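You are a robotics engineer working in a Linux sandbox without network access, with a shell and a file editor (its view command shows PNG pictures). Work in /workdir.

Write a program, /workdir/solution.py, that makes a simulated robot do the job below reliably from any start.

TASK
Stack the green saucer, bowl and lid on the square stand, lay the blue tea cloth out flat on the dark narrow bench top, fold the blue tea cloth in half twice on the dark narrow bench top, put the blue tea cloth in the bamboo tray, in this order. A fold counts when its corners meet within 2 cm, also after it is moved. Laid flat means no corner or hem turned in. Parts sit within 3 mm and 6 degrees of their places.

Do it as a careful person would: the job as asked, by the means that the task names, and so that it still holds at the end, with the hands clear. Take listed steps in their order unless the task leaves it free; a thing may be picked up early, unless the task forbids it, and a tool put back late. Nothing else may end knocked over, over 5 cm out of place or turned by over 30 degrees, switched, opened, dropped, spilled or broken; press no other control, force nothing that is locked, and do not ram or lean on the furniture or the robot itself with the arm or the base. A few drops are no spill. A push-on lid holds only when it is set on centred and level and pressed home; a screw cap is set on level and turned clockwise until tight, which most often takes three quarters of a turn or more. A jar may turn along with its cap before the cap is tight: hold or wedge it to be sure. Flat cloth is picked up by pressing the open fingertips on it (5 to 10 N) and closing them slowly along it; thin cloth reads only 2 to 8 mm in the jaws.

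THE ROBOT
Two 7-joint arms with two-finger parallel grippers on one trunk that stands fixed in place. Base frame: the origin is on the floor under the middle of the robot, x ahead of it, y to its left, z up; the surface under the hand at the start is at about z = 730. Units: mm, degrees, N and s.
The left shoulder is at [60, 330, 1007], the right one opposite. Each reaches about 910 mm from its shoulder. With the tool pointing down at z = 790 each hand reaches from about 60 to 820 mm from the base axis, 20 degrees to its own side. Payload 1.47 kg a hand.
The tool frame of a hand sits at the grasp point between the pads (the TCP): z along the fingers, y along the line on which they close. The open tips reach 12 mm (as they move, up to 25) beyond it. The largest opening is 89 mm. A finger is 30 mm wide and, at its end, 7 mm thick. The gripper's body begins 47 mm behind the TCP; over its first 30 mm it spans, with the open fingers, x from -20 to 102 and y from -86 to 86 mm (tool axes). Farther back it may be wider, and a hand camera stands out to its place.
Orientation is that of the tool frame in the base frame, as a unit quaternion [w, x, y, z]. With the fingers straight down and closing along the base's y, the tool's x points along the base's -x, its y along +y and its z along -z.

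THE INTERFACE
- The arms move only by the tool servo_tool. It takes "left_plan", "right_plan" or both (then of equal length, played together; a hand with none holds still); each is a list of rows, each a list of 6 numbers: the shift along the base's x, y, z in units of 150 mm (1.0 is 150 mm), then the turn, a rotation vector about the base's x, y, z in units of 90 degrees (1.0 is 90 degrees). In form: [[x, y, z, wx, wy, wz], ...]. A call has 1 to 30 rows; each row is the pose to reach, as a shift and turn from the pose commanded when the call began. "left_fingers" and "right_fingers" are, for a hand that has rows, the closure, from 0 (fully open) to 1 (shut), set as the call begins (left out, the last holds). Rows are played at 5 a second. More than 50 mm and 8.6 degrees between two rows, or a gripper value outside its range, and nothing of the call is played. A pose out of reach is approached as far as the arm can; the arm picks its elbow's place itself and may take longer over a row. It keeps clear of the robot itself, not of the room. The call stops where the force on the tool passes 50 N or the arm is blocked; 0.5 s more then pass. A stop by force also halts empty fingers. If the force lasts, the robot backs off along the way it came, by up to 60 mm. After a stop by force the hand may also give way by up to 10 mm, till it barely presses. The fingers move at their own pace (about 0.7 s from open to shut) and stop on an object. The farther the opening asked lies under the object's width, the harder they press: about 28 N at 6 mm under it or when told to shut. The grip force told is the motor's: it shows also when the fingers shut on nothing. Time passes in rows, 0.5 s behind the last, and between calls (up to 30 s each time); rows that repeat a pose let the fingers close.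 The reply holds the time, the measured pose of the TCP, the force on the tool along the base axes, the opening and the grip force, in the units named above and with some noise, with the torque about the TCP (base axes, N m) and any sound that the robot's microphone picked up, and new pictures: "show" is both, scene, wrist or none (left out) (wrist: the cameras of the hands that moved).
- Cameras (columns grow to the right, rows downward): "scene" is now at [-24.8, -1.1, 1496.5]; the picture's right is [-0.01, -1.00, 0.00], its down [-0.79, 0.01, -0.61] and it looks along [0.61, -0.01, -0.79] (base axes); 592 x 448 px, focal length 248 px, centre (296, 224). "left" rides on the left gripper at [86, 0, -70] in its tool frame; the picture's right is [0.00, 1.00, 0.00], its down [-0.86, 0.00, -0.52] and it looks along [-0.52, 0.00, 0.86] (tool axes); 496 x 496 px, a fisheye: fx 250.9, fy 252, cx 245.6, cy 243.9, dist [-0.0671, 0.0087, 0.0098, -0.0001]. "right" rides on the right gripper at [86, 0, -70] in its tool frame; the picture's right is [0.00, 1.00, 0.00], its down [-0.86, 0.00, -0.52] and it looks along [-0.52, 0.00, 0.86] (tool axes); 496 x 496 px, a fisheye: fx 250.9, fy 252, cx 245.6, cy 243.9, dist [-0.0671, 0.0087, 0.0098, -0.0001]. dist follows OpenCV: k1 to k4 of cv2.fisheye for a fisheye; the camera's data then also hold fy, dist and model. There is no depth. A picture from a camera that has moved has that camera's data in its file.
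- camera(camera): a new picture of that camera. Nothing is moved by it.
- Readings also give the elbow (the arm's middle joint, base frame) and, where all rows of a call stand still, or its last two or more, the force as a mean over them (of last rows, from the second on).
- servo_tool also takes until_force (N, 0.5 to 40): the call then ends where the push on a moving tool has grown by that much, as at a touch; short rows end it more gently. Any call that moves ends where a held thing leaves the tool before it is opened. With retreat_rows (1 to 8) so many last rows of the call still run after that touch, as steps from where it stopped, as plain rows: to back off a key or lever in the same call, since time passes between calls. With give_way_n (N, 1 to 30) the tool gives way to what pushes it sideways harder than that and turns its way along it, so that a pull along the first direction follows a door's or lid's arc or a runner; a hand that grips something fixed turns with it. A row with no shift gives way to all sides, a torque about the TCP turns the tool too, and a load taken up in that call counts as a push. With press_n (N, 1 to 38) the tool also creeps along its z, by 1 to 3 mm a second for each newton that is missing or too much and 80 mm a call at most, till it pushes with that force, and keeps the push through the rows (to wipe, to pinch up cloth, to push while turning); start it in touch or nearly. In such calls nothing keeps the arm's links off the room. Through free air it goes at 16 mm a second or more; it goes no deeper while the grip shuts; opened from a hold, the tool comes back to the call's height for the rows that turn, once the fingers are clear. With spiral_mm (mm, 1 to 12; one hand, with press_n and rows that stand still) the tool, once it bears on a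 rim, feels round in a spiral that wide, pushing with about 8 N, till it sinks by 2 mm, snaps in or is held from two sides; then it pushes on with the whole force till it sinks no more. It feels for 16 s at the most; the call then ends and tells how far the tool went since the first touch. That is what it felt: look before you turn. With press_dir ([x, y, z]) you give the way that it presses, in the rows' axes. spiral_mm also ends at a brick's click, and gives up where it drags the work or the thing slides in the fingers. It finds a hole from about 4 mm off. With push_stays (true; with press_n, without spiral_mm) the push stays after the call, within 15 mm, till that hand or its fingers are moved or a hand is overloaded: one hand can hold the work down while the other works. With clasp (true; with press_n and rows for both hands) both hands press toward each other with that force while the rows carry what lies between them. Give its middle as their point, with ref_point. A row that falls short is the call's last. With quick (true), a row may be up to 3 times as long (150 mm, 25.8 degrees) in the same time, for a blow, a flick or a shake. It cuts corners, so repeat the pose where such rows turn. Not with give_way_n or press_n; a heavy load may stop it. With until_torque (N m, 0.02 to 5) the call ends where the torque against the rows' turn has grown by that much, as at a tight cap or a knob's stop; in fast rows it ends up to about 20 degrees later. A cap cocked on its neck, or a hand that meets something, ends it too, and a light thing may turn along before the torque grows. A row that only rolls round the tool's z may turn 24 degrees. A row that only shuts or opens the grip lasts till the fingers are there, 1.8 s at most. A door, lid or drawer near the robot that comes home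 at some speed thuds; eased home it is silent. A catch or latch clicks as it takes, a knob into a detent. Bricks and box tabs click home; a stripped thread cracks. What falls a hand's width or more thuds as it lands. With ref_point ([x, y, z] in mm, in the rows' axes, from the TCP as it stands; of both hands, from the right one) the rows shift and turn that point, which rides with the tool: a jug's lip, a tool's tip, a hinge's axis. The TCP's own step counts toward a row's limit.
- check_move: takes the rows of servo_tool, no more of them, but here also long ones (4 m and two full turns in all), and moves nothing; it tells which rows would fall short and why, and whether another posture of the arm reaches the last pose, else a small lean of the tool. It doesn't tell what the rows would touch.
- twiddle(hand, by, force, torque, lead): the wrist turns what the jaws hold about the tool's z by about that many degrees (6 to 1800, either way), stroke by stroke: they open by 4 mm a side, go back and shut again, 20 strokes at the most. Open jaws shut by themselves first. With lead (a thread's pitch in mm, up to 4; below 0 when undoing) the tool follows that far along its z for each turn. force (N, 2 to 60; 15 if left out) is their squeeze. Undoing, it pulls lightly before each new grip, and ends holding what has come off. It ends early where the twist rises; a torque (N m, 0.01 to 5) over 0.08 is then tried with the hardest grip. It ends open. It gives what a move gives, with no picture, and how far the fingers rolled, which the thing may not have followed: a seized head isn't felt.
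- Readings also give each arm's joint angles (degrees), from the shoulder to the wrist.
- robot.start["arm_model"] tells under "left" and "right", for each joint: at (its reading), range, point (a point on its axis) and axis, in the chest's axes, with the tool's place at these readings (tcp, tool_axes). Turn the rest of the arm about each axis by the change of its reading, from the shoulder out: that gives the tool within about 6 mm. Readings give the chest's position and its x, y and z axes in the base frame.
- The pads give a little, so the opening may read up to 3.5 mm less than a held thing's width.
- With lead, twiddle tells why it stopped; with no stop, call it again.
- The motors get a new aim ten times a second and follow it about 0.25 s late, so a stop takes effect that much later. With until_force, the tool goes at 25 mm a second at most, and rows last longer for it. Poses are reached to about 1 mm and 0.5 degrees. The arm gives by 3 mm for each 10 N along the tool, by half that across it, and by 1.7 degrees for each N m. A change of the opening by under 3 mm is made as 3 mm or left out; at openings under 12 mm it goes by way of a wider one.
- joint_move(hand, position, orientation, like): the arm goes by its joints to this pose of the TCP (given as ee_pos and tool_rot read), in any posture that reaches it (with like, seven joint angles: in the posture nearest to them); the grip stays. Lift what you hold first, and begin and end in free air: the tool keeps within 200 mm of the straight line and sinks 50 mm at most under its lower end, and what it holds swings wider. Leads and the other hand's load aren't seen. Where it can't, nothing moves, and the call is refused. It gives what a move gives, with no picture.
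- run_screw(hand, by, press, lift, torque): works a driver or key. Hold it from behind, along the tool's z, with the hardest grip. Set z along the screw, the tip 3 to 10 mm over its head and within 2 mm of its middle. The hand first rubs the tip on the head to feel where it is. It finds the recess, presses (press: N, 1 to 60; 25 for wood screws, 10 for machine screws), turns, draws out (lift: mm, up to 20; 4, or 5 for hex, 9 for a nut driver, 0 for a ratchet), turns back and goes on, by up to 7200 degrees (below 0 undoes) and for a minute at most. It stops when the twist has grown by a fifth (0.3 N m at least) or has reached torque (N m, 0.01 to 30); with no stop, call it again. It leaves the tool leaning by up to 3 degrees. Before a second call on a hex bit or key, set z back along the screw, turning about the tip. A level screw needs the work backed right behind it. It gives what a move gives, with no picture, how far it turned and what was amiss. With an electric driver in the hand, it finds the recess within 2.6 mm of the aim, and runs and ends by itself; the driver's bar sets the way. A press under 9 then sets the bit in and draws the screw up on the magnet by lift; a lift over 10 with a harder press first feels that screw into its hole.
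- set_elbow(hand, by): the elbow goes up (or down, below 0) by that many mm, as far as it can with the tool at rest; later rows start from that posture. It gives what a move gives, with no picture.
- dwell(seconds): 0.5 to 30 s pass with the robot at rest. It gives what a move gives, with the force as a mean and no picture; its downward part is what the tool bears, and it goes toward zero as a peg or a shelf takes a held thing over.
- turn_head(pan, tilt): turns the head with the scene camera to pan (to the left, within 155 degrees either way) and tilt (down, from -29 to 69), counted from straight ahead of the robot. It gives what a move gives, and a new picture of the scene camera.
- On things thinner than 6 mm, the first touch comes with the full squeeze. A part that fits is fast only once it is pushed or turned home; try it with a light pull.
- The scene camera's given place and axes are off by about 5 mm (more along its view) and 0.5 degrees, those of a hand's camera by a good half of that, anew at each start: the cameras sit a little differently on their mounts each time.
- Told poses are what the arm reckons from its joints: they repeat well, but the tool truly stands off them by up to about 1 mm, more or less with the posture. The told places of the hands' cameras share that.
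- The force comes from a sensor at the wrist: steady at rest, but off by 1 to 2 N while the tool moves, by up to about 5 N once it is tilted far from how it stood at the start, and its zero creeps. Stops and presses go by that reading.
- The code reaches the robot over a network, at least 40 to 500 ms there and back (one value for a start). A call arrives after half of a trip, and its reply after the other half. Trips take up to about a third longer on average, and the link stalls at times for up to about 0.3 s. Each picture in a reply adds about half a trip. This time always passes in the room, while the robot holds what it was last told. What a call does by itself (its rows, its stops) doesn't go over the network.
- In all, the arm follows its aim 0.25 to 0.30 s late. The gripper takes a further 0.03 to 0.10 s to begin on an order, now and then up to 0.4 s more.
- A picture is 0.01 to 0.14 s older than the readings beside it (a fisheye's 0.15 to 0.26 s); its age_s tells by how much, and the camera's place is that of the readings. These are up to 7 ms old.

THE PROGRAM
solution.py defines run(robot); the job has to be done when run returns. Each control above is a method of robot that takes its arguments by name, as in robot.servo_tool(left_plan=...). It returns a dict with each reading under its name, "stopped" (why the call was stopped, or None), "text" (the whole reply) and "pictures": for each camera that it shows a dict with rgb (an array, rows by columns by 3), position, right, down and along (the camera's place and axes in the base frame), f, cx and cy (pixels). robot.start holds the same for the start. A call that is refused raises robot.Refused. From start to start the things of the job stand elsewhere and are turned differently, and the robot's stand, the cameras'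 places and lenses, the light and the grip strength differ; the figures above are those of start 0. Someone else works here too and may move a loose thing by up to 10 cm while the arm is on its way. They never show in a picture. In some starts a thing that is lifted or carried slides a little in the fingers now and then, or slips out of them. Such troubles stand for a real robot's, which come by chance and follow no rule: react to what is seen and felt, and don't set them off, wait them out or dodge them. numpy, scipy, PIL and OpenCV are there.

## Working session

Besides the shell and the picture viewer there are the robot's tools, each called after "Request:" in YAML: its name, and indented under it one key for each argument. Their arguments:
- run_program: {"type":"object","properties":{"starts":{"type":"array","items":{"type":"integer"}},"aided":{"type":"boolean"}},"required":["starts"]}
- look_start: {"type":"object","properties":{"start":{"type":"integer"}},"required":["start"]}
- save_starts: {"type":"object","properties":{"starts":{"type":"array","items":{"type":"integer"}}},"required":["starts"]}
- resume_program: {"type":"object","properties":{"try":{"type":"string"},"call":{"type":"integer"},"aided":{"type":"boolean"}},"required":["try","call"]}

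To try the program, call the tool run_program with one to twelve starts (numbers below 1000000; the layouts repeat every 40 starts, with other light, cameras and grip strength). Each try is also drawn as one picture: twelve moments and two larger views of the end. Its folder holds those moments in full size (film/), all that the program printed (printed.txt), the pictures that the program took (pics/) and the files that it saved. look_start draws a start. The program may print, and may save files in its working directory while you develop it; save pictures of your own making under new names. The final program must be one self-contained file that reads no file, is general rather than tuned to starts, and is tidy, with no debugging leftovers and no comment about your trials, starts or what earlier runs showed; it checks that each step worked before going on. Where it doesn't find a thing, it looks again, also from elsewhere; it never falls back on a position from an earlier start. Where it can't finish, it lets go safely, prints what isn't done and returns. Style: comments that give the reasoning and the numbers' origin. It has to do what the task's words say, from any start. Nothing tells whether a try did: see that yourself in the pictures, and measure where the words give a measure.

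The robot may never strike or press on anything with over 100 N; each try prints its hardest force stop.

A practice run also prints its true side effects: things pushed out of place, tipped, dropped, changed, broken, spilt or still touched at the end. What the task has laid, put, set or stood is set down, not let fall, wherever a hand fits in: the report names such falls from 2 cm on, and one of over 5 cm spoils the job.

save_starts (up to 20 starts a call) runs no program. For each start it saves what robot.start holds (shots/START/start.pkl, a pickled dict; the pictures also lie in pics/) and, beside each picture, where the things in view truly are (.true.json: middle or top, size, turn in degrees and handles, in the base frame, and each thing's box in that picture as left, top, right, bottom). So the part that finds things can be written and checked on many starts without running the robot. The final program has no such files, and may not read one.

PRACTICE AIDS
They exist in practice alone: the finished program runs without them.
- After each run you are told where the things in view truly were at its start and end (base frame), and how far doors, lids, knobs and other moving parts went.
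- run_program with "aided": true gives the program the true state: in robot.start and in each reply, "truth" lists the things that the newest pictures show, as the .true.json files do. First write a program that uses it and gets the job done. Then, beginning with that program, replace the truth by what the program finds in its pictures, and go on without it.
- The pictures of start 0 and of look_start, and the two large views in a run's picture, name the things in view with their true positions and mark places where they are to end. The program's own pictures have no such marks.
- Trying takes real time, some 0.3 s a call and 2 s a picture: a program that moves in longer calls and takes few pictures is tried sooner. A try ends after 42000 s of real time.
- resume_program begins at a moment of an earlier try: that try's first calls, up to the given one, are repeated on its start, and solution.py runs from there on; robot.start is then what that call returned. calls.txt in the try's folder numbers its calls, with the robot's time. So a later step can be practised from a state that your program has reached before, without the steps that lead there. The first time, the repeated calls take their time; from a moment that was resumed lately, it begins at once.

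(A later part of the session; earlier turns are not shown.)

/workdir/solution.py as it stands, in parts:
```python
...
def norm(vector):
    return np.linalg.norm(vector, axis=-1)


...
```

Request:
run_program:
  starts: [11000,11010,11015,11004,11001,11011,11006,11028,11020,11023]

```text
start 11000: the program ran to its end; ended at 1217 s after 561 calls; force stops 0; side effects: none; picture: runs/105_start11000/film.png
truly, at the start (base frame, mm): square brewing stand middle [685.0, 291.0, 737.0], turned -162.0 degrees; green saucer middle [679.0, 449.0, 739.0], turned 128.0 degrees; brewing bowl middle [478.0, 407.0, 753.0], turned 20.0 degrees; brewing bowl lid middle [516.0, 250.0, 743.0], turned 66.0 degrees; blue tea cloth middle [691.0, 57.0, 746.0], its own corners [[672.0, 9.0, 731.0], [674.0, 114.0, 731.0], [755.0, 147.0, 731.0], [699.0, -77.0, 731.0]], 33% lying open; dark narrow bench top top [624.0, -265.0, 730.0], turned -90.0 degrees; cloth tray top [600.0, -255.0, 735.0], turned -90.0 degrees; bamboo tray middle [600.0, -255.0, 739.0], turned -90.0 degrees
truly, at the end (base frame, mm): square brewing stand middle [685.0, 291.0, 737.0], turned -162.0 degrees; green saucer middle [685.0, 291.0, 748.0], turned 128.0 degrees; brewing bowl middle [685.0, 290.0, 767.0], turned 20.0 degrees; brewing bowl lid middle [685.0, 291.0, 797.0], turned 66.0 degrees; blue tea cloth middle [610.0, 46.0, 736.0], its own corners [[446.0, 128.0, 740.0], [678.0, 136.0, 745.0], [704.0, -123.0, 734.0], [635.0, 103.0, 731.0]], 45% lying open; dark narrow bench top top [624.0, -265.0, 730.0], turned -90.0 degrees; cloth tray top [600.0, -255.0, 735.0], turned -90.0 degrees; upper lantern storey middle [510.0, -455.0, 750.0], turned -90.0 degrees;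 small pink petal middle [388.0, 697.0, 769.0], turned 0.0 degrees; lantern floor middle [510.0, -555.0, 745.0], turned -90.0 degrees; small pink petal middle [458.0, 731.0, 769.0], turned 0.0 degrees; small pink petal middle [388.0, 765.0, 769.0], turned 0.0 degrees; bamboo tray middle [600.0, -255.0, 739.0], turned -90.0 degrees; large lantern roof middle [635.0, -500.0, 753.0], turned -90.0 degrees; petal rack middle [453.0, 765.0, 740.0], turned -90.0 degrees; small pink petal middle [458.0, 799.0, 769.0], turned 0.0 degrees
Spreading the cloth: the fingers caught nothing; looking again.
The folds are not neat; laying the cloth flat again.
Stopping: the cloth is taking too long.
Not done: lay the cloth flat; fold the cloth twice; put the cloth in the tray.

start 11010: the program ran to its end; ended at 876 s after 408 calls; force stops 0; side effects: none; picture: runs/105_start11010/film.png
truly, at the start (base frame, mm): square brewing stand middle [607.0, 270.0, 737.0], turned 23.0 degrees; green saucer middle [586.0, 449.0, 739.0], turned -70.0 degrees; brewing bowl middle [383.0, 388.0, 753.0], turned 5.0 degrees; brewing bowl lid middle [444.0, 269.0, 743.0], turned -145.0 degrees; blue tea cloth middle [504.0, 3.0, 746.0], its own corners [[521.0, -26.0, 731.0], [468.0, 58.0, 731.0], [574.0, 94.0, 731.0], [561.0, -113.0, 731.0]], 32% lying open; dark narrow bench top top [524.0, -265.0, 730.0], turned -90.0 degrees; cloth tray top [500.0, -255.0, 735.0], turned -90.0 degrees; bamboo tray middle [500.0, -255.0, 739.0], turned -90.0 degrees; upper lantern storey middle [410.0, -455.0, 750.0], turned -90.0 degrees
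truly, at the end (base frame, mm): square brewing stand middle [607.0, 270.0, 737.0], turned 23.0 degrees; green saucer middle [608.0, 269.0, 748.0], turned -65.0 degrees; brewing bowl middle [608.0, 270.0, 767.0], turned 8.0 degrees; brewing bowl lid middle [608.0, 270.0, 797.0], turned -145.0 degrees; blue tea cloth middle [500.0, -259.0, 738.0], its own corners [[566.0, -193.0, 736.0], [558.0, -196.0, 738.0], [559.0, -197.0, 738.0], [571.0, -195.0, 736.0]], 26% lying open; dark narrow bench top top [524.0, -265.0, 730.0], turned -90.0 degrees; cloth tray top [500.0, -255.0, 735.0], turned -90.0 degrees; upper lantern storey middle [410.0, -455.0, 750.0], turned -90.0 degrees; lotus bud middle [427.0, 713.0, 796.0], turned -90.0 degrees; bamboo tray middle [500.0, -255.0, 739.0], turned -90.0 degrees; lantern floor middle [410.0, -555.0, 745.0], turned -90.0 degrees; large lantern roof middle [535.0, -500.0, 753.0], turned -90.0 degrees; small pink petal middle [288.0, 697.0, 769.0], turned 0.0 degrees; small pink petal middle [358.0, 731.0, 769.0], turned 0.0 degrees; finished pagoda lantern middle [678.0, -530.0, 869.0], turned -90.0 degrees; small pink petal middle [288.0, 765.0, 769.0], turned 0.0 degrees
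The job is done.

start 11015: the program ran to its end; ended at 586 s after 287 calls; force stops 0; side effects: none; picture: runs/105_start11015/film.png
truly, at the start (base frame, mm): square brewing stand middle [668.0, 264.0, 737.0], turned 115.0 degrees; green saucer middle [585.0, 410.0, 739.0], turned 95.0 degrees; brewing bowl middle [476.0, 384.0, 753.0], turned -146.0 degrees; brewing bowl lid middle [521.0, 192.0, 743.0], turned -59.0 degrees; blue tea cloth middle [637.0, 70.0, 746.0], its own corners [[643.0, 26.0, 731.0], [615.0, 132.0, 731.0], [674.0, 167.0, 731.0], [681.0, -58.0, 731.0]], 32% lying open; dark narrow bench top top [624.0, -265.0, 730.0], turned -90.0 degrees; cloth tray top [600.0, -255.0, 735.0], turned -90.0 degrees; bamboo tray middle [600.0, -255.0, 739.0], turned -90.0 degrees
truly, at the end (base frame, mm): square brewing stand middle [668.0, 264.0, 737.0], turned 115.0 degrees; green saucer middle [668.0, 264.0, 748.0], turned 31.0 degrees; brewing bowl middle [668.0, 263.0, 767.0], turned -142.0 degrees; brewing bowl lid middle [669.0, 262.0, 797.0], turned -59.0 degrees; blue tea cloth middle [603.0, -259.0, 738.0], its own corners [[673.0, -198.0, 737.0], [663.0, -198.0, 735.0], [663.0, -185.0, 737.0], [669.0, -190.0, 737.0]], 28% lying open; dark narrow bench top top [624.0, -265.0, 730.0], turned -90.0 degrees; cloth tray top [600.0, -255.0, 735.0], turned -90.0 degrees; upper lantern storey middle [510.0, -455.0, 750.0], turned -90.0 degrees; small pink petal middle [388.0, 697.0, 769.0], turned 0.0 degrees; lantern floor middle [510.0, -555.0, 745.0], turned -90.0 degrees; small pink petal middle [458.0, 731.0, 769.0], turned 0.0 degrees; small pink petal middle [388.0, 765.0, 769.0], turned 0.0 degrees; bamboo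 tray middle [600.0, -255.0, 739.0], turned -90.0 degrees; large lantern roof middle [635.0, -500.0, 753.0], turned -90.0 degrees; petal rack middle [453.0, 765.0, 740.0], turned -90.0 degrees; small pink petal middle [458.0, 799.0, 769.0], turned 0.0 degrees
The job is done.

start 11004: the program ran to its end; ended at 599 s after 279 calls; force stops 0; side effects: none; picture: runs/105_start11004/film.png
truly, at the start (base frame, mm): square brewing stand middle [576.0, 270.0, 737.0], turned 6.0 degrees; green saucer middle [664.0, 407.0, 739.0], turned 100.0 degrees; brewing bowl middle [414.0, 398.0, 753.0], turned -10.0 degrees; brewing bowl lid middle [348.0, 291.0, 743.0], turned 38.0 degrees; blue tea cloth middle [550.0, 13.0, 746.0], its own corners [[522.0, -42.0, 731.0], [506.0, 76.0, 732.0], [651.0, 80.0, 731.0], [545.0, -110.0, 731.0]], 32% lying open; dark narrow bench top top [524.0, -265.0, 730.0], turned -90.0 degrees; cloth tray top [500.0, -255.0, 735.0], turned -90.0 degrees; bamboo tray middle [500.0, -255.0, 739.0], turned -90.0 degrees; upper lantern storey middle [410.0, -455.0, 750.0], turned -90.0 degrees; lotus bud middle [427.0, 713.0, 796.0], turned -90.0 degrees
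truly, at the end (base frame, mm): square brewing stand middle [576.0, 270.0, 737.0], turned 6.0 degrees; green saucer middle [576.0, 270.0, 748.0], turned -160.0 degrees; brewing bowl middle [576.0, 270.0, 767.0], turned -11.0 degrees; brewing bowl lid middle [576.0, 269.0, 797.0], turned 38.0 degrees; blue tea cloth middle [504.0, -259.0, 738.0], its own corners [[572.0, -194.0, 737.0], [567.0, -195.0, 736.0], [568.0, -192.0, 745.0], [570.0, -196.0, 743.0]], 25% lying open; dark narrow bench top top [524.0, -265.0, 730.0], turned -90.0 degrees; cloth tray top [500.0, -255.0, 735.0], turned -90.0 degrees; upper lantern storey middle [410.0, -455.0, 750.0], turned -90.0 degrees; lotus bud middle [427.0, 713.0, 796.0], turned -90.0 degrees; lantern floor middle [410.0, -555.0, 745.0], turned -90.0 degrees; bamboo tray middle [500.0, -255.0, 739.0], turned -90.0 degrees; large lantern roof middle [535.0, -500.0, 753.0], turned -90.0 degrees; small pink petal middle [288.0, 697.0, 769.0], turned 0.0 degrees; small pink petal middle [358.0, 731.0, 769.0], turned 0.0 degrees; finished pagoda lantern middle [678.0, -530.0, 869.0], turned -90.0 degrees; small pink petal middle [288.0, 765.0, 769.0], turned 0.0 degrees
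The job is done.

start 11001: the program ran to its end; ended at 557 s after 293 calls; force stops 0; side effects: none; picture: runs/105_start11001/film.png
truly, at the start (base frame, mm): square brewing stand middle [482.0, 231.0, 737.0], turned -56.0 degrees; green saucer middle [543.0, 388.0, 739.0], turned 115.0 degrees; brewing bowl middle [338.0, 314.0, 753.0], turned 161.0 degrees; brewing bowl lid middle [320.0, 195.0, 743.0], turned -113.0 degrees; blue tea cloth middle [406.0, 15.0, 746.0], its own corners [[394.0, -30.0, 731.0], [380.0, 67.0, 732.0], [483.0, 100.0, 731.0], [424.0, -120.0, 731.0]], 35% lying open; dark narrow bench top top [424.0, -265.0, 730.0], turned -90.0 degrees; cloth tray top [400.0, -255.0, 735.0], turned -90.0 degrees; bamboo tray middle [400.0, -255.0, 739.0], turned -90.0 degrees
truly, at the end (base frame, mm): square brewing stand middle [482.0, 231.0, 737.0], turned -56.0 degrees; green saucer middle [482.0, 232.0, 748.0], turned 160.0 degrees; brewing bowl middle [482.0, 231.0, 767.0], turned 161.0 degrees; brewing bowl lid middle [482.0, 232.0, 797.0], turned -113.0 degrees; blue tea cloth middle [402.0, -255.0, 738.0], its own corners [[465.0, -187.0, 737.0], [465.0, -189.0, 737.0], [467.0, -188.0, 736.0], [459.0, -184.0, 739.0]], 26% lying open; dark narrow bench top top [424.0, -265.0, 730.0], turned -90.0 degrees; cloth tray top [400.0, -255.0, 735.0], turned -90.0 degrees; upper lantern storey middle [310.0, -455.0, 750.0], turned -90.0 degrees; lotus bud middle [327.0, 713.0, 796.0], turned -90.0 degrees; large lantern roof middle [435.0, -500.0, 753.0], turned -90.0 degrees; finished pagoda lantern middle [578.0, -530.0, 869.0], turned -90.0 degrees; bamboo tray middle [400.0, -255.0, 739.0], turned -90.0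 degrees; lantern floor middle [310.0, -555.0, 745.0], turned -90.0 degrees; small pink petal middle [258.0, 731.0, 769.0], turned 0.0 degrees; small pink petal middle [188.0, 697.0, 769.0], turned 0.0 degrees; brass incense cup middle [403.0, 770.0, 739.0], turned -90.0 degrees
The job is done.

start 11011: the program ran to its end; ended at 621 s after 275 calls; force stops 0; side effects: none; picture: runs/105_start11011/film.png
truly, at the start (base frame, mm): square brewing stand middle [723.0, 254.0, 737.0], turned 80.0 degrees; green saucer middle [719.0, 441.0, 739.0], turned 27.0 degrees; brewing bowl middle [514.0, 250.0, 753.0], turned 79.0 degrees; brewing bowl lid middle [472.0, 349.0, 743.0], turned 113.0 degrees; blue tea cloth middle [715.0, -17.0, 747.0], its own corners [[718.0, -65.0, 731.0], [691.0, 45.0, 731.0], [785.0, 66.0, 731.0], [745.0, -142.0, 731.0]], 30% lying open; dark narrow bench top top [624.0, -265.0, 730.0], turned -90.0 degrees; cloth tray top [600.0, -255.0, 735.0], turned -90.0 degrees; bamboo tray middle [600.0, -255.0, 739.0], turned -90.0 degrees; upper lantern storey middle [510.0, -455.0, 750.0], turned -90.0 degrees
truly, at the end (base frame, mm): square brewing stand middle [723.0, 254.0, 737.0], turned 80.0 degrees; green saucer middle [723.0, 254.0, 748.0], turned 27.0 degrees; brewing bowl middle [723.0, 254.0, 767.0], turned 80.0 degrees; brewing bowl lid middle [722.0, 254.0, 797.0], turned 113.0 degrees; blue tea cloth middle [603.0, -252.0, 738.0], its own corners [[666.0, -180.0, 738.0], [671.0, -190.0, 738.0], [668.0, -194.0, 737.0], [670.0, -193.0, 736.0]], 26% lying open; dark narrow bench top top [624.0, -265.0, 730.0], turned -90.0 degrees; cloth tray top [600.0, -255.0, 735.0], turned -90.0 degrees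; upper lantern storey middle [510.0, -455.0, 750.0], turned -90.0 degrees; small pink petal middle [388.0, 697.0, 769.0], turned 0.0 degrees; lantern floor middle [510.0, -555.0, 745.0], turned -90.0 degrees; small pink petal middle [458.0, 731.0, 769.0], turned 0.0 degrees; small pink petal middle [388.0, 765.0, 769.0], turned 0.0 degrees; bamboo tray middle [600.0, -255.0, 739.0], turned -90.0 degrees; large lantern roof middle [635.0, -500.0, 753.0], turned -90.0 degrees; petal rack middle [453.0, 765.0, 740.0], turned -90.0 degrees; small pink petal middle [458.0, 799.0, 769.0], turned 0.0 degrees
The job is done.

start 11006: the program ran to its end; ended at 1196 s after 515 calls; force stops 0; side effects: none; picture: runs/105_start11006/film.png
truly, at the start (base frame, mm): square brewing stand middle [621.0, 270.0, 737.0], turned 74.0 degrees; green saucer middle [609.0, 428.0, 739.0], turned 171.0 degrees; brewing bowl middle [466.0, 370.0, 753.0], turned -72.0 degrees; brewing bowl lid middle [477.0, 158.0, 743.0], turned -143.0 degrees; blue tea cloth middle [649.0, 62.0, 751.0], its own corners [[614.0, 22.0, 731.0], [609.0, 139.0, 731.0], [636.0, 106.0, 773.0], [679.0, -36.0, 731.0]], 25% lying open; dark narrow bench top top [624.0, -265.0, 730.0], turned -90.0 degrees; cloth tray top [600.0, -255.0, 735.0], turned -90.0 degrees; bamboo tray middle [600.0, -255.0, 739.0], turned -90.0 degrees
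truly, at the end (base frame, mm): square brewing stand middle [621.0, 270.0, 737.0], turned 74.0 degrees; green saucer middle [620.0, 269.0, 748.0], turned 167.0 degrees; brewing bowl middle [619.0, 270.0, 767.0], turned -72.0 degrees; brewing bowl lid middle [619.0, 270.0, 797.0], turned -144.0 degrees; blue tea cloth middle [554.0, 2.0, 732.0], its own corners [[695.0, 100.0, 732.0], [430.0, 85.0, 739.0], [411.0, 3.0, 734.0], [660.0, 21.0, 741.0]], 64% lying open; dark narrow bench top top [624.0, -265.0, 730.0], turned -90.0 degrees; cloth tray top [600.0, -255.0, 735.0], turned -90.0 degrees; upper lantern storey middle [510.0, -455.0, 750.0], turned -90.0 degrees; lotus bud middle [527.0, 712.0, 796.0], turned -90.0 degrees; small pink petal middle [388.0, 697.0, 769.0], turned 0.0 degrees; lantern floor middle [510.0, -555.0, 745.0], turned -90.0 degrees; small pink petal middle [458.0, 731.0, 769.0], turned 0.0 degrees; small pink petal middle [388.0, 765.0, 769.0], turned 0.0 degrees; bamboo tray middle [600.0, -255.0, 739.0], turned -90.0 degrees; large lantern roof middle [635.0, -500.0, 753.0], turned -90.0 degrees; petal rack middle [453.0, 765.0, 740.0], turned -90.0 degrees
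The folds are not neat; laying the cloth flat again.
Stopping: the cloth is taking too long.
Not done: lay the cloth flat; fold the cloth twice; put the cloth in the tray.

start 11028: the program ran to its end; ended at 644 s after 289 calls; force stops 0; side effects: none; picture: runs/105_start11028/film.png
truly, at the start (base frame, mm): square brewing stand middle [609.0, 201.0, 737.0], turned -91.0 degrees; green saucer middle [582.0, 374.0, 739.0], turned -70.0 degrees; brewing bowl middle [359.0, 417.0, 753.0], turned -128.0 degrees; brewing bowl lid middle [356.0, 217.0, 743.0], turned -105.0 degrees; blue tea cloth middle [485.0, 44.0, 747.0], its own corners [[496.0, 1.0, 731.0], [459.0, 94.0, 732.0], [512.0, 139.0, 731.0], [547.0, -81.0, 731.0]], 32% lying open; dark narrow bench top top [524.0, -265.0, 730.0], turned -90.0 degrees; cloth tray top [500.0, -255.0, 735.0], turned -90.0 degrees; bamboo tray middle [500.0, -255.0, 739.0], turned -90.0 degrees; upper lantern storey middle [410.0, -455.0, 750.0], turned -90.0 degrees; lotus bud middle [427.0, 713.0, 796.0], turned -90.0 degrees; large lantern roof middle [535.0, -500.0, 753.0], turned -90.0 degrees
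truly, at the end (base frame, mm): square brewing stand middle [609.0, 201.0, 737.0], turned -91.0 degrees; green saucer middle [608.0, 201.0, 748.0], turned -70.0 degrees; brewing bowl middle [609.0, 200.0, 767.0], turned -128.0 degrees; brewing bowl lid middle [609.0, 201.0, 797.0], turned -105.0 degrees; blue tea cloth middle [504.0, -257.0, 738.0], its own corners [[569.0, -191.0, 737.0], [568.0, -193.0, 737.0], [569.0, -193.0, 736.0], [565.0, -187.0, 738.0]], 26% lying open; dark narrow bench top top [524.0, -265.0, 730.0], turned -90.0 degrees; cloth tray top [500.0, -255.0, 735.0], turned -90.0 degrees; upper lantern storey middle [410.0, -455.0, 750.0], turned -90.0 degrees; lotus bud middle [427.0, 713.0, 796.0], turned -90.0 degrees; lantern floor middle [410.0, -555.0, 745.0], turned -90.0 degrees; bamboo tray middle [500.0, -255.0, 739.0], turned -90.0 degrees; large lantern roof middle [535.0, -500.0, 753.0], turned -90.0 degrees; small pink petal middle [288.0, 697.0, 769.0], turned 0.0 degrees; small pink petal middle [358.0, 731.0, 769.0], turned 0.0 degrees; finished pagoda lantern middle [678.0, -530.0, 869.0], turned -90.0 degrees; small pink petal middle [288.0, 765.0, 769.0], turned 0.0 degrees
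The job is done.

start 11020: the program ran to its end; ended at 653 s after 333 calls; force stops 0; side effects: none; picture: runs/105_start11020/film.png
truly, at the start (base frame, mm): square brewing stand middle [619.0, 231.0, 737.0], turned 30.0 degrees; green saucer middle [667.0, 395.0, 739.0], turned -108.0 degrees; brewing bowl middle [515.0, 417.0, 753.0], turned 65.0 degrees; brewing bowl lid middle [465.0, 155.0, 743.0], turned 62.0 degrees; blue tea cloth middle [548.0, 33.0, 747.0], its own corners [[547.0, -13.0, 731.0], [526.0, 88.0, 731.0], [595.0, 132.0, 731.0], [592.0, -97.0, 731.0]], 34% lying open; dark narrow bench top top [574.0, -265.0, 730.0], turned -90.0 degrees; cloth tray top [550.0, -255.0, 735.0], turned -90.0 degrees; bamboo tray middle [550.0, -255.0, 739.0], turned -90.0 degrees; upper lantern storey middle [460.0, -455.0, 750.0], turned -90.0 degrees; lotus bud middle [477.0, 712.0, 796.0], turned -90.0 degrees
truly, at the end (base frame, mm): square brewing stand middle [619.0, 231.0, 737.0], turned 30.0 degrees; green saucer middle [619.0, 231.0, 748.0], turned -108.0 degrees; brewing bowl middle [619.0, 232.0, 767.0], turned 64.0 degrees; brewing bowl lid middle [619.0, 232.0, 797.0], turned 61.0 degrees; blue tea cloth middle [552.0, -258.0, 738.0], its own corners [[621.0, -191.0, 738.0], [616.0, -193.0, 737.0], [613.0, -193.0, 736.0], [613.0, -186.0, 738.0]], 26% lying open; dark narrow bench top top [574.0, -265.0, 730.0], turned -90.0 degrees; cloth tray top [550.0, -255.0, 735.0], turned -90.0 degrees; upper lantern storey middle [460.0, -455.0, 750.0], turned -90.0 degrees; lotus bud middle [477.0, 712.0, 796.0], turned -90.0 degrees; small pink petal middle [338.0, 697.0, 769.0], turned 0.0 degrees; lantern floor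 middle [460.0, -555.0, 745.0], turned -90.0 degrees; small pink petal middle [408.0, 731.0, 769.0], turned 0.0 degrees; bamboo tray middle [550.0, -255.0, 739.0], turned -90.0 degrees; large lantern roof middle [585.0, -500.0, 753.0], turned -90.0 degrees; small pink petal middle [338.0, 765.0, 769.0], turned 0.0 degrees; petal rack middle [403.0, 765.0, 740.0], turned -90.0 degrees
The job is done.

start 11023: the program ran to its end; ended at 556 s after 275 calls; force stops 0; side effects: none; picture: runs/105_start11023/film.png
truly, at the start (base frame, mm): square brewing stand middle [571.0, 311.0, 737.0], turned -22.0 degrees; green saucer middle [596.0, 454.0, 739.0], turned -87.0 degrees; brewing bowl middle [400.0, 429.0, 753.0], turned 126.0 degrees; brewing bowl lid middle [412.0, 143.0, 743.0], turned 9.0 degrees; blue tea cloth middle [559.0, 63.0, 747.0], its own corners [[561.0, 25.0, 731.0], [548.0, 119.0, 731.0], [627.0, 149.0, 731.0], [569.0, -74.0, 731.0]], 34% lying open; dark narrow bench top top [524.0, -215.0, 730.0], turned -90.0 degrees; cloth tray top [500.0, -205.0, 735.0], turned -90.0 degrees; bamboo tray middle [500.0, -205.0, 739.0], turned -90.0 degrees; upper lantern storey middle [410.0, -405.0, 750.0], turned -90.0 degrees
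truly, at the end (base frame, mm): square brewing stand middle [571.0, 311.0, 737.0], turned -22.0 degrees; green saucer middle [571.0, 311.0, 748.0], turned -87.0 degrees; brewing bowl middle [571.0, 312.0, 767.0], turned 126.0 degrees; brewing bowl lid middle [571.0, 312.0, 797.0], turned 9.0 degrees; blue tea cloth middle [502.0, -210.0, 738.0], its own corners [[568.0, -143.0, 738.0], [566.0, -145.0, 737.0], [566.0, -145.0, 736.0], [562.0, -138.0, 738.0]], 27% lying open; dark narrow bench top top [524.0, -215.0, 730.0], turned -90.0 degrees; cloth tray top [500.0, -205.0, 735.0], turned -90.0 degrees; upper lantern storey middle [410.0, -405.0, 750.0], turned -90.0 degrees; lantern floor middle [410.0, -505.0, 745.0], turned -90.0 degrees; large lantern roof middle [535.0, -450.0, 753.0], turned -90.0 degrees; lotus bud middle [427.0, 763.0, 796.0], turned -90.0 degrees; bamboo tray middle [500.0, -205.0, 739.0], turned -90.0 degrees; finished pagoda lantern middle [678.0, -480.0, 869.0], turned -90.0 degrees; frog finial middle [400.0, -620.0, 746.0], turned -90.0 degrees; small pink petal middle [288.0, 747.0, 769.0], turned 0.0 degrees; small pink petal middle [358.0, 781.0, 769.0], turned 0.0 degrees
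The job is done.
```

```bash
cd /workdir && cp solution.py cand_095_short.py && cp cand_095.py solution.py && grep -n 'PATIENCE =' solution.py
```

```text
1356:    PATIENCE = 5400.0   # seconds from the start; the whole job takes a tenth of that if nothing has to be redone
```

```bash
cd /workdir && sed -i 's/PATIENCE = 5400.0 /PATIENCE = 560.0  /' solution.py && python3 -m py_compile solution.py && python3 -c "
import numpy as np
print(12000+int(np.random.default_rng().integers(40)))"
```

```text
12020
```

Request:
run_program:
  starts: [12020]

```text
start 12020: the program ran to its end; ended at 575 s after 260 calls; force stops 0; side effects: none; picture: runs/106_start12020/film.png
truly, at the start (base frame, mm): square brewing stand middle [619.0, 231.0, 737.0], turned 30.0 degrees; green saucer middle [667.0, 395.0, 739.0], turned -108.0 degrees; brewing bowl middle [515.0, 417.0, 753.0], turned 65.0 degrees; brewing bowl lid middle [465.0, 155.0, 743.0], turned 62.0 degrees; blue tea cloth middle [548.0, 33.0, 747.0], its own corners [[547.0, -13.0, 731.0], [526.0, 88.0, 731.0], [595.0, 132.0, 731.0], [592.0, -97.0, 731.0]], 34% lying open; dark narrow bench top top [574.0, -265.0, 730.0], turned -90.0 degrees; cloth tray top [550.0, -255.0, 735.0], turned -90.0 degrees; bamboo tray middle [550.0, -255.0, 739.0], turned -90.0 degrees; upper lantern storey middle [460.0, -455.0, 750.0], turned -90.0 degrees
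truly, at the end (base frame, mm): square brewing stand middle [619.0, 231.0, 737.0], turned 30.0 degrees; green saucer middle [619.0, 232.0, 748.0], turned -108.0 degrees; brewing bowl middle [619.0, 231.0, 767.0], turned 54.0 degrees; brewing bowl lid middle [619.0, 232.0, 797.0], turned 61.0 degrees; blue tea cloth middle [554.0, -258.0, 738.0], its own corners [[625.0, -196.0, 736.0], [617.0, -196.0, 736.0], [618.0, -189.0, 737.0], [621.0, -193.0, 737.0]], 26% lying open; dark narrow bench top top [574.0, -265.0, 730.0], turned -90.0 degrees; cloth tray top [550.0, -255.0, 735.0], turned -90.0 degrees; upper lantern storey middle [460.0, -455.0, 750.0], turned -90.0 degrees; lotus bud middle [477.0, 712.0, 796.0], turned -90.0 degrees; small pink petal middle [338.0, 697.0, 769.0], turned 0.0 degrees; lantern floor middle [460.0, -555.0, 745.0], turned -90.0 degrees; small pink petal middle [408.0, 731.0, 769.0], turned 0.0 degrees; bamboo tray middle [550.0, -255.0, 739.0], turned -90.0 degrees; large lantern roof middle [585.0, -500.0, 753.0], turned -90.0 degrees; small pink petal middle [338.0, 765.0, 769.0], turned 0.0 degrees; petal rack middle [403.0, 765.0, 740.0], turned -90.0 degrees
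The job is done.
```

```bash
cd /workdir && cp cand_095.py solution.py && python3 -m py_compile solution.py && grep -n 'PATIENCE =' solution.py; grep -cE 'dprint|dev_|DEV|LENIENT|truth' solution.py; python3 - <<'E'
import numpy as np
from itertools import combinations
D={11010:([607,270],[[608,269],[608,270],[608,270]],[[566,-193,736],[558,-196,738],[559,-197,738],[571,-195,736]]),
11015:([668,264],[[668,264],[668,263],[669,262]],[[673,-198,737],[663,-198,735],[663,-185,737],[669,-190,737]]),
11004:([576,270],[[576,270],[576,270],[576,269]],[[572,-194,737],[567,-195,736],[568,-192,745],[570,-196,743]]),
11001:([482,231],[[482,232],[482,231],[482,232]],[[465,-187,737],[465,-189,737],[467,-188,736],[459,-184,739]]),
11011:([723,254],[[723,254],[723,254],[722,254]],[[666,-180,738],[671,-190,738],[668,-194,737],[670,-193,736]]),
11028:([609,201],[[608,201],[609,200],[609,201]],[[569,-191,737],[568,-193,737],[569,-193,736],[565,-187,738]]),
11020:([619,231],[[619,231],[619,232],[619,232]],[[621,-191,738],[616,-193,737],[613,-193,736],[613,-186,738]]),
11023:([571,311],[[571,311],[571,312],[571,312]],[[568,-143,738],[566,-145,737],[566,-145,736],[562,-138,738]])}
for s,(st,ps,cs) in D.items():
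    print(s,'stack %.1f'%np.linalg.norm(np.array(ps)-st,axis=1).max(),'corners %.1f'%max(np.linalg.norm(np.subtract(a,b)) for a,b in combinations(cs,2)))
E
```

```text
1356:    PATIENCE = 5400.0   # seconds from the start; the whole job takes a tenth of that if nothing has to be redone
0
11010 stack 1.4 corners 13.2
11015 stack 2.2 corners 16.4
11004 stack 1.0 corners 9.5
11001 stack 1.0 corners 9.4
11011 stack 1.0 corners 14.2
11028 stack 1.0 corners 7.5
11020 stack 1.0 corners 9.4
11023 stack 1.0 corners 8.3
```

View /workdir/runs/106_start12020/film.png

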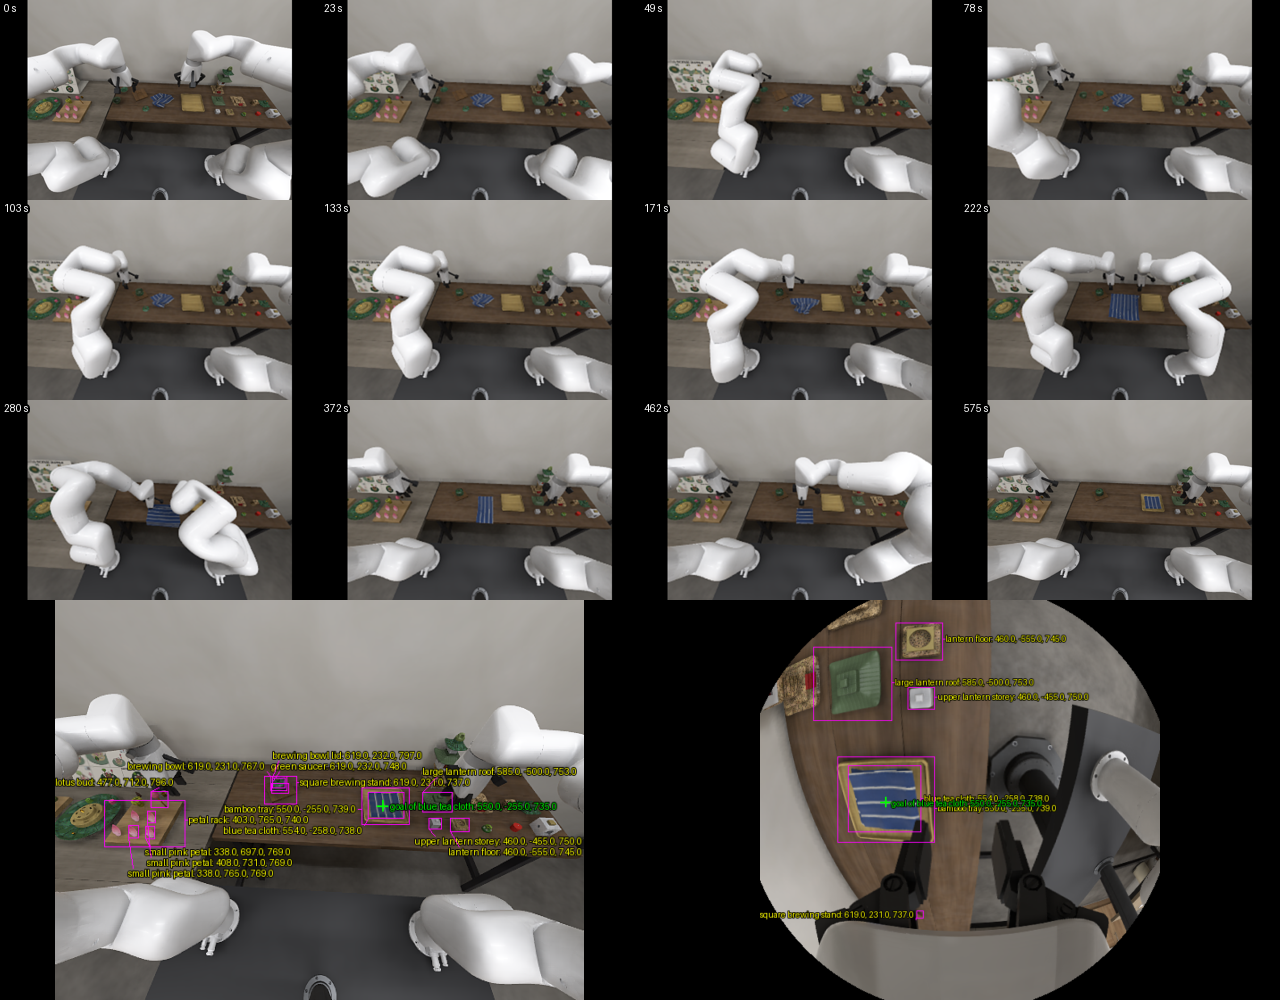

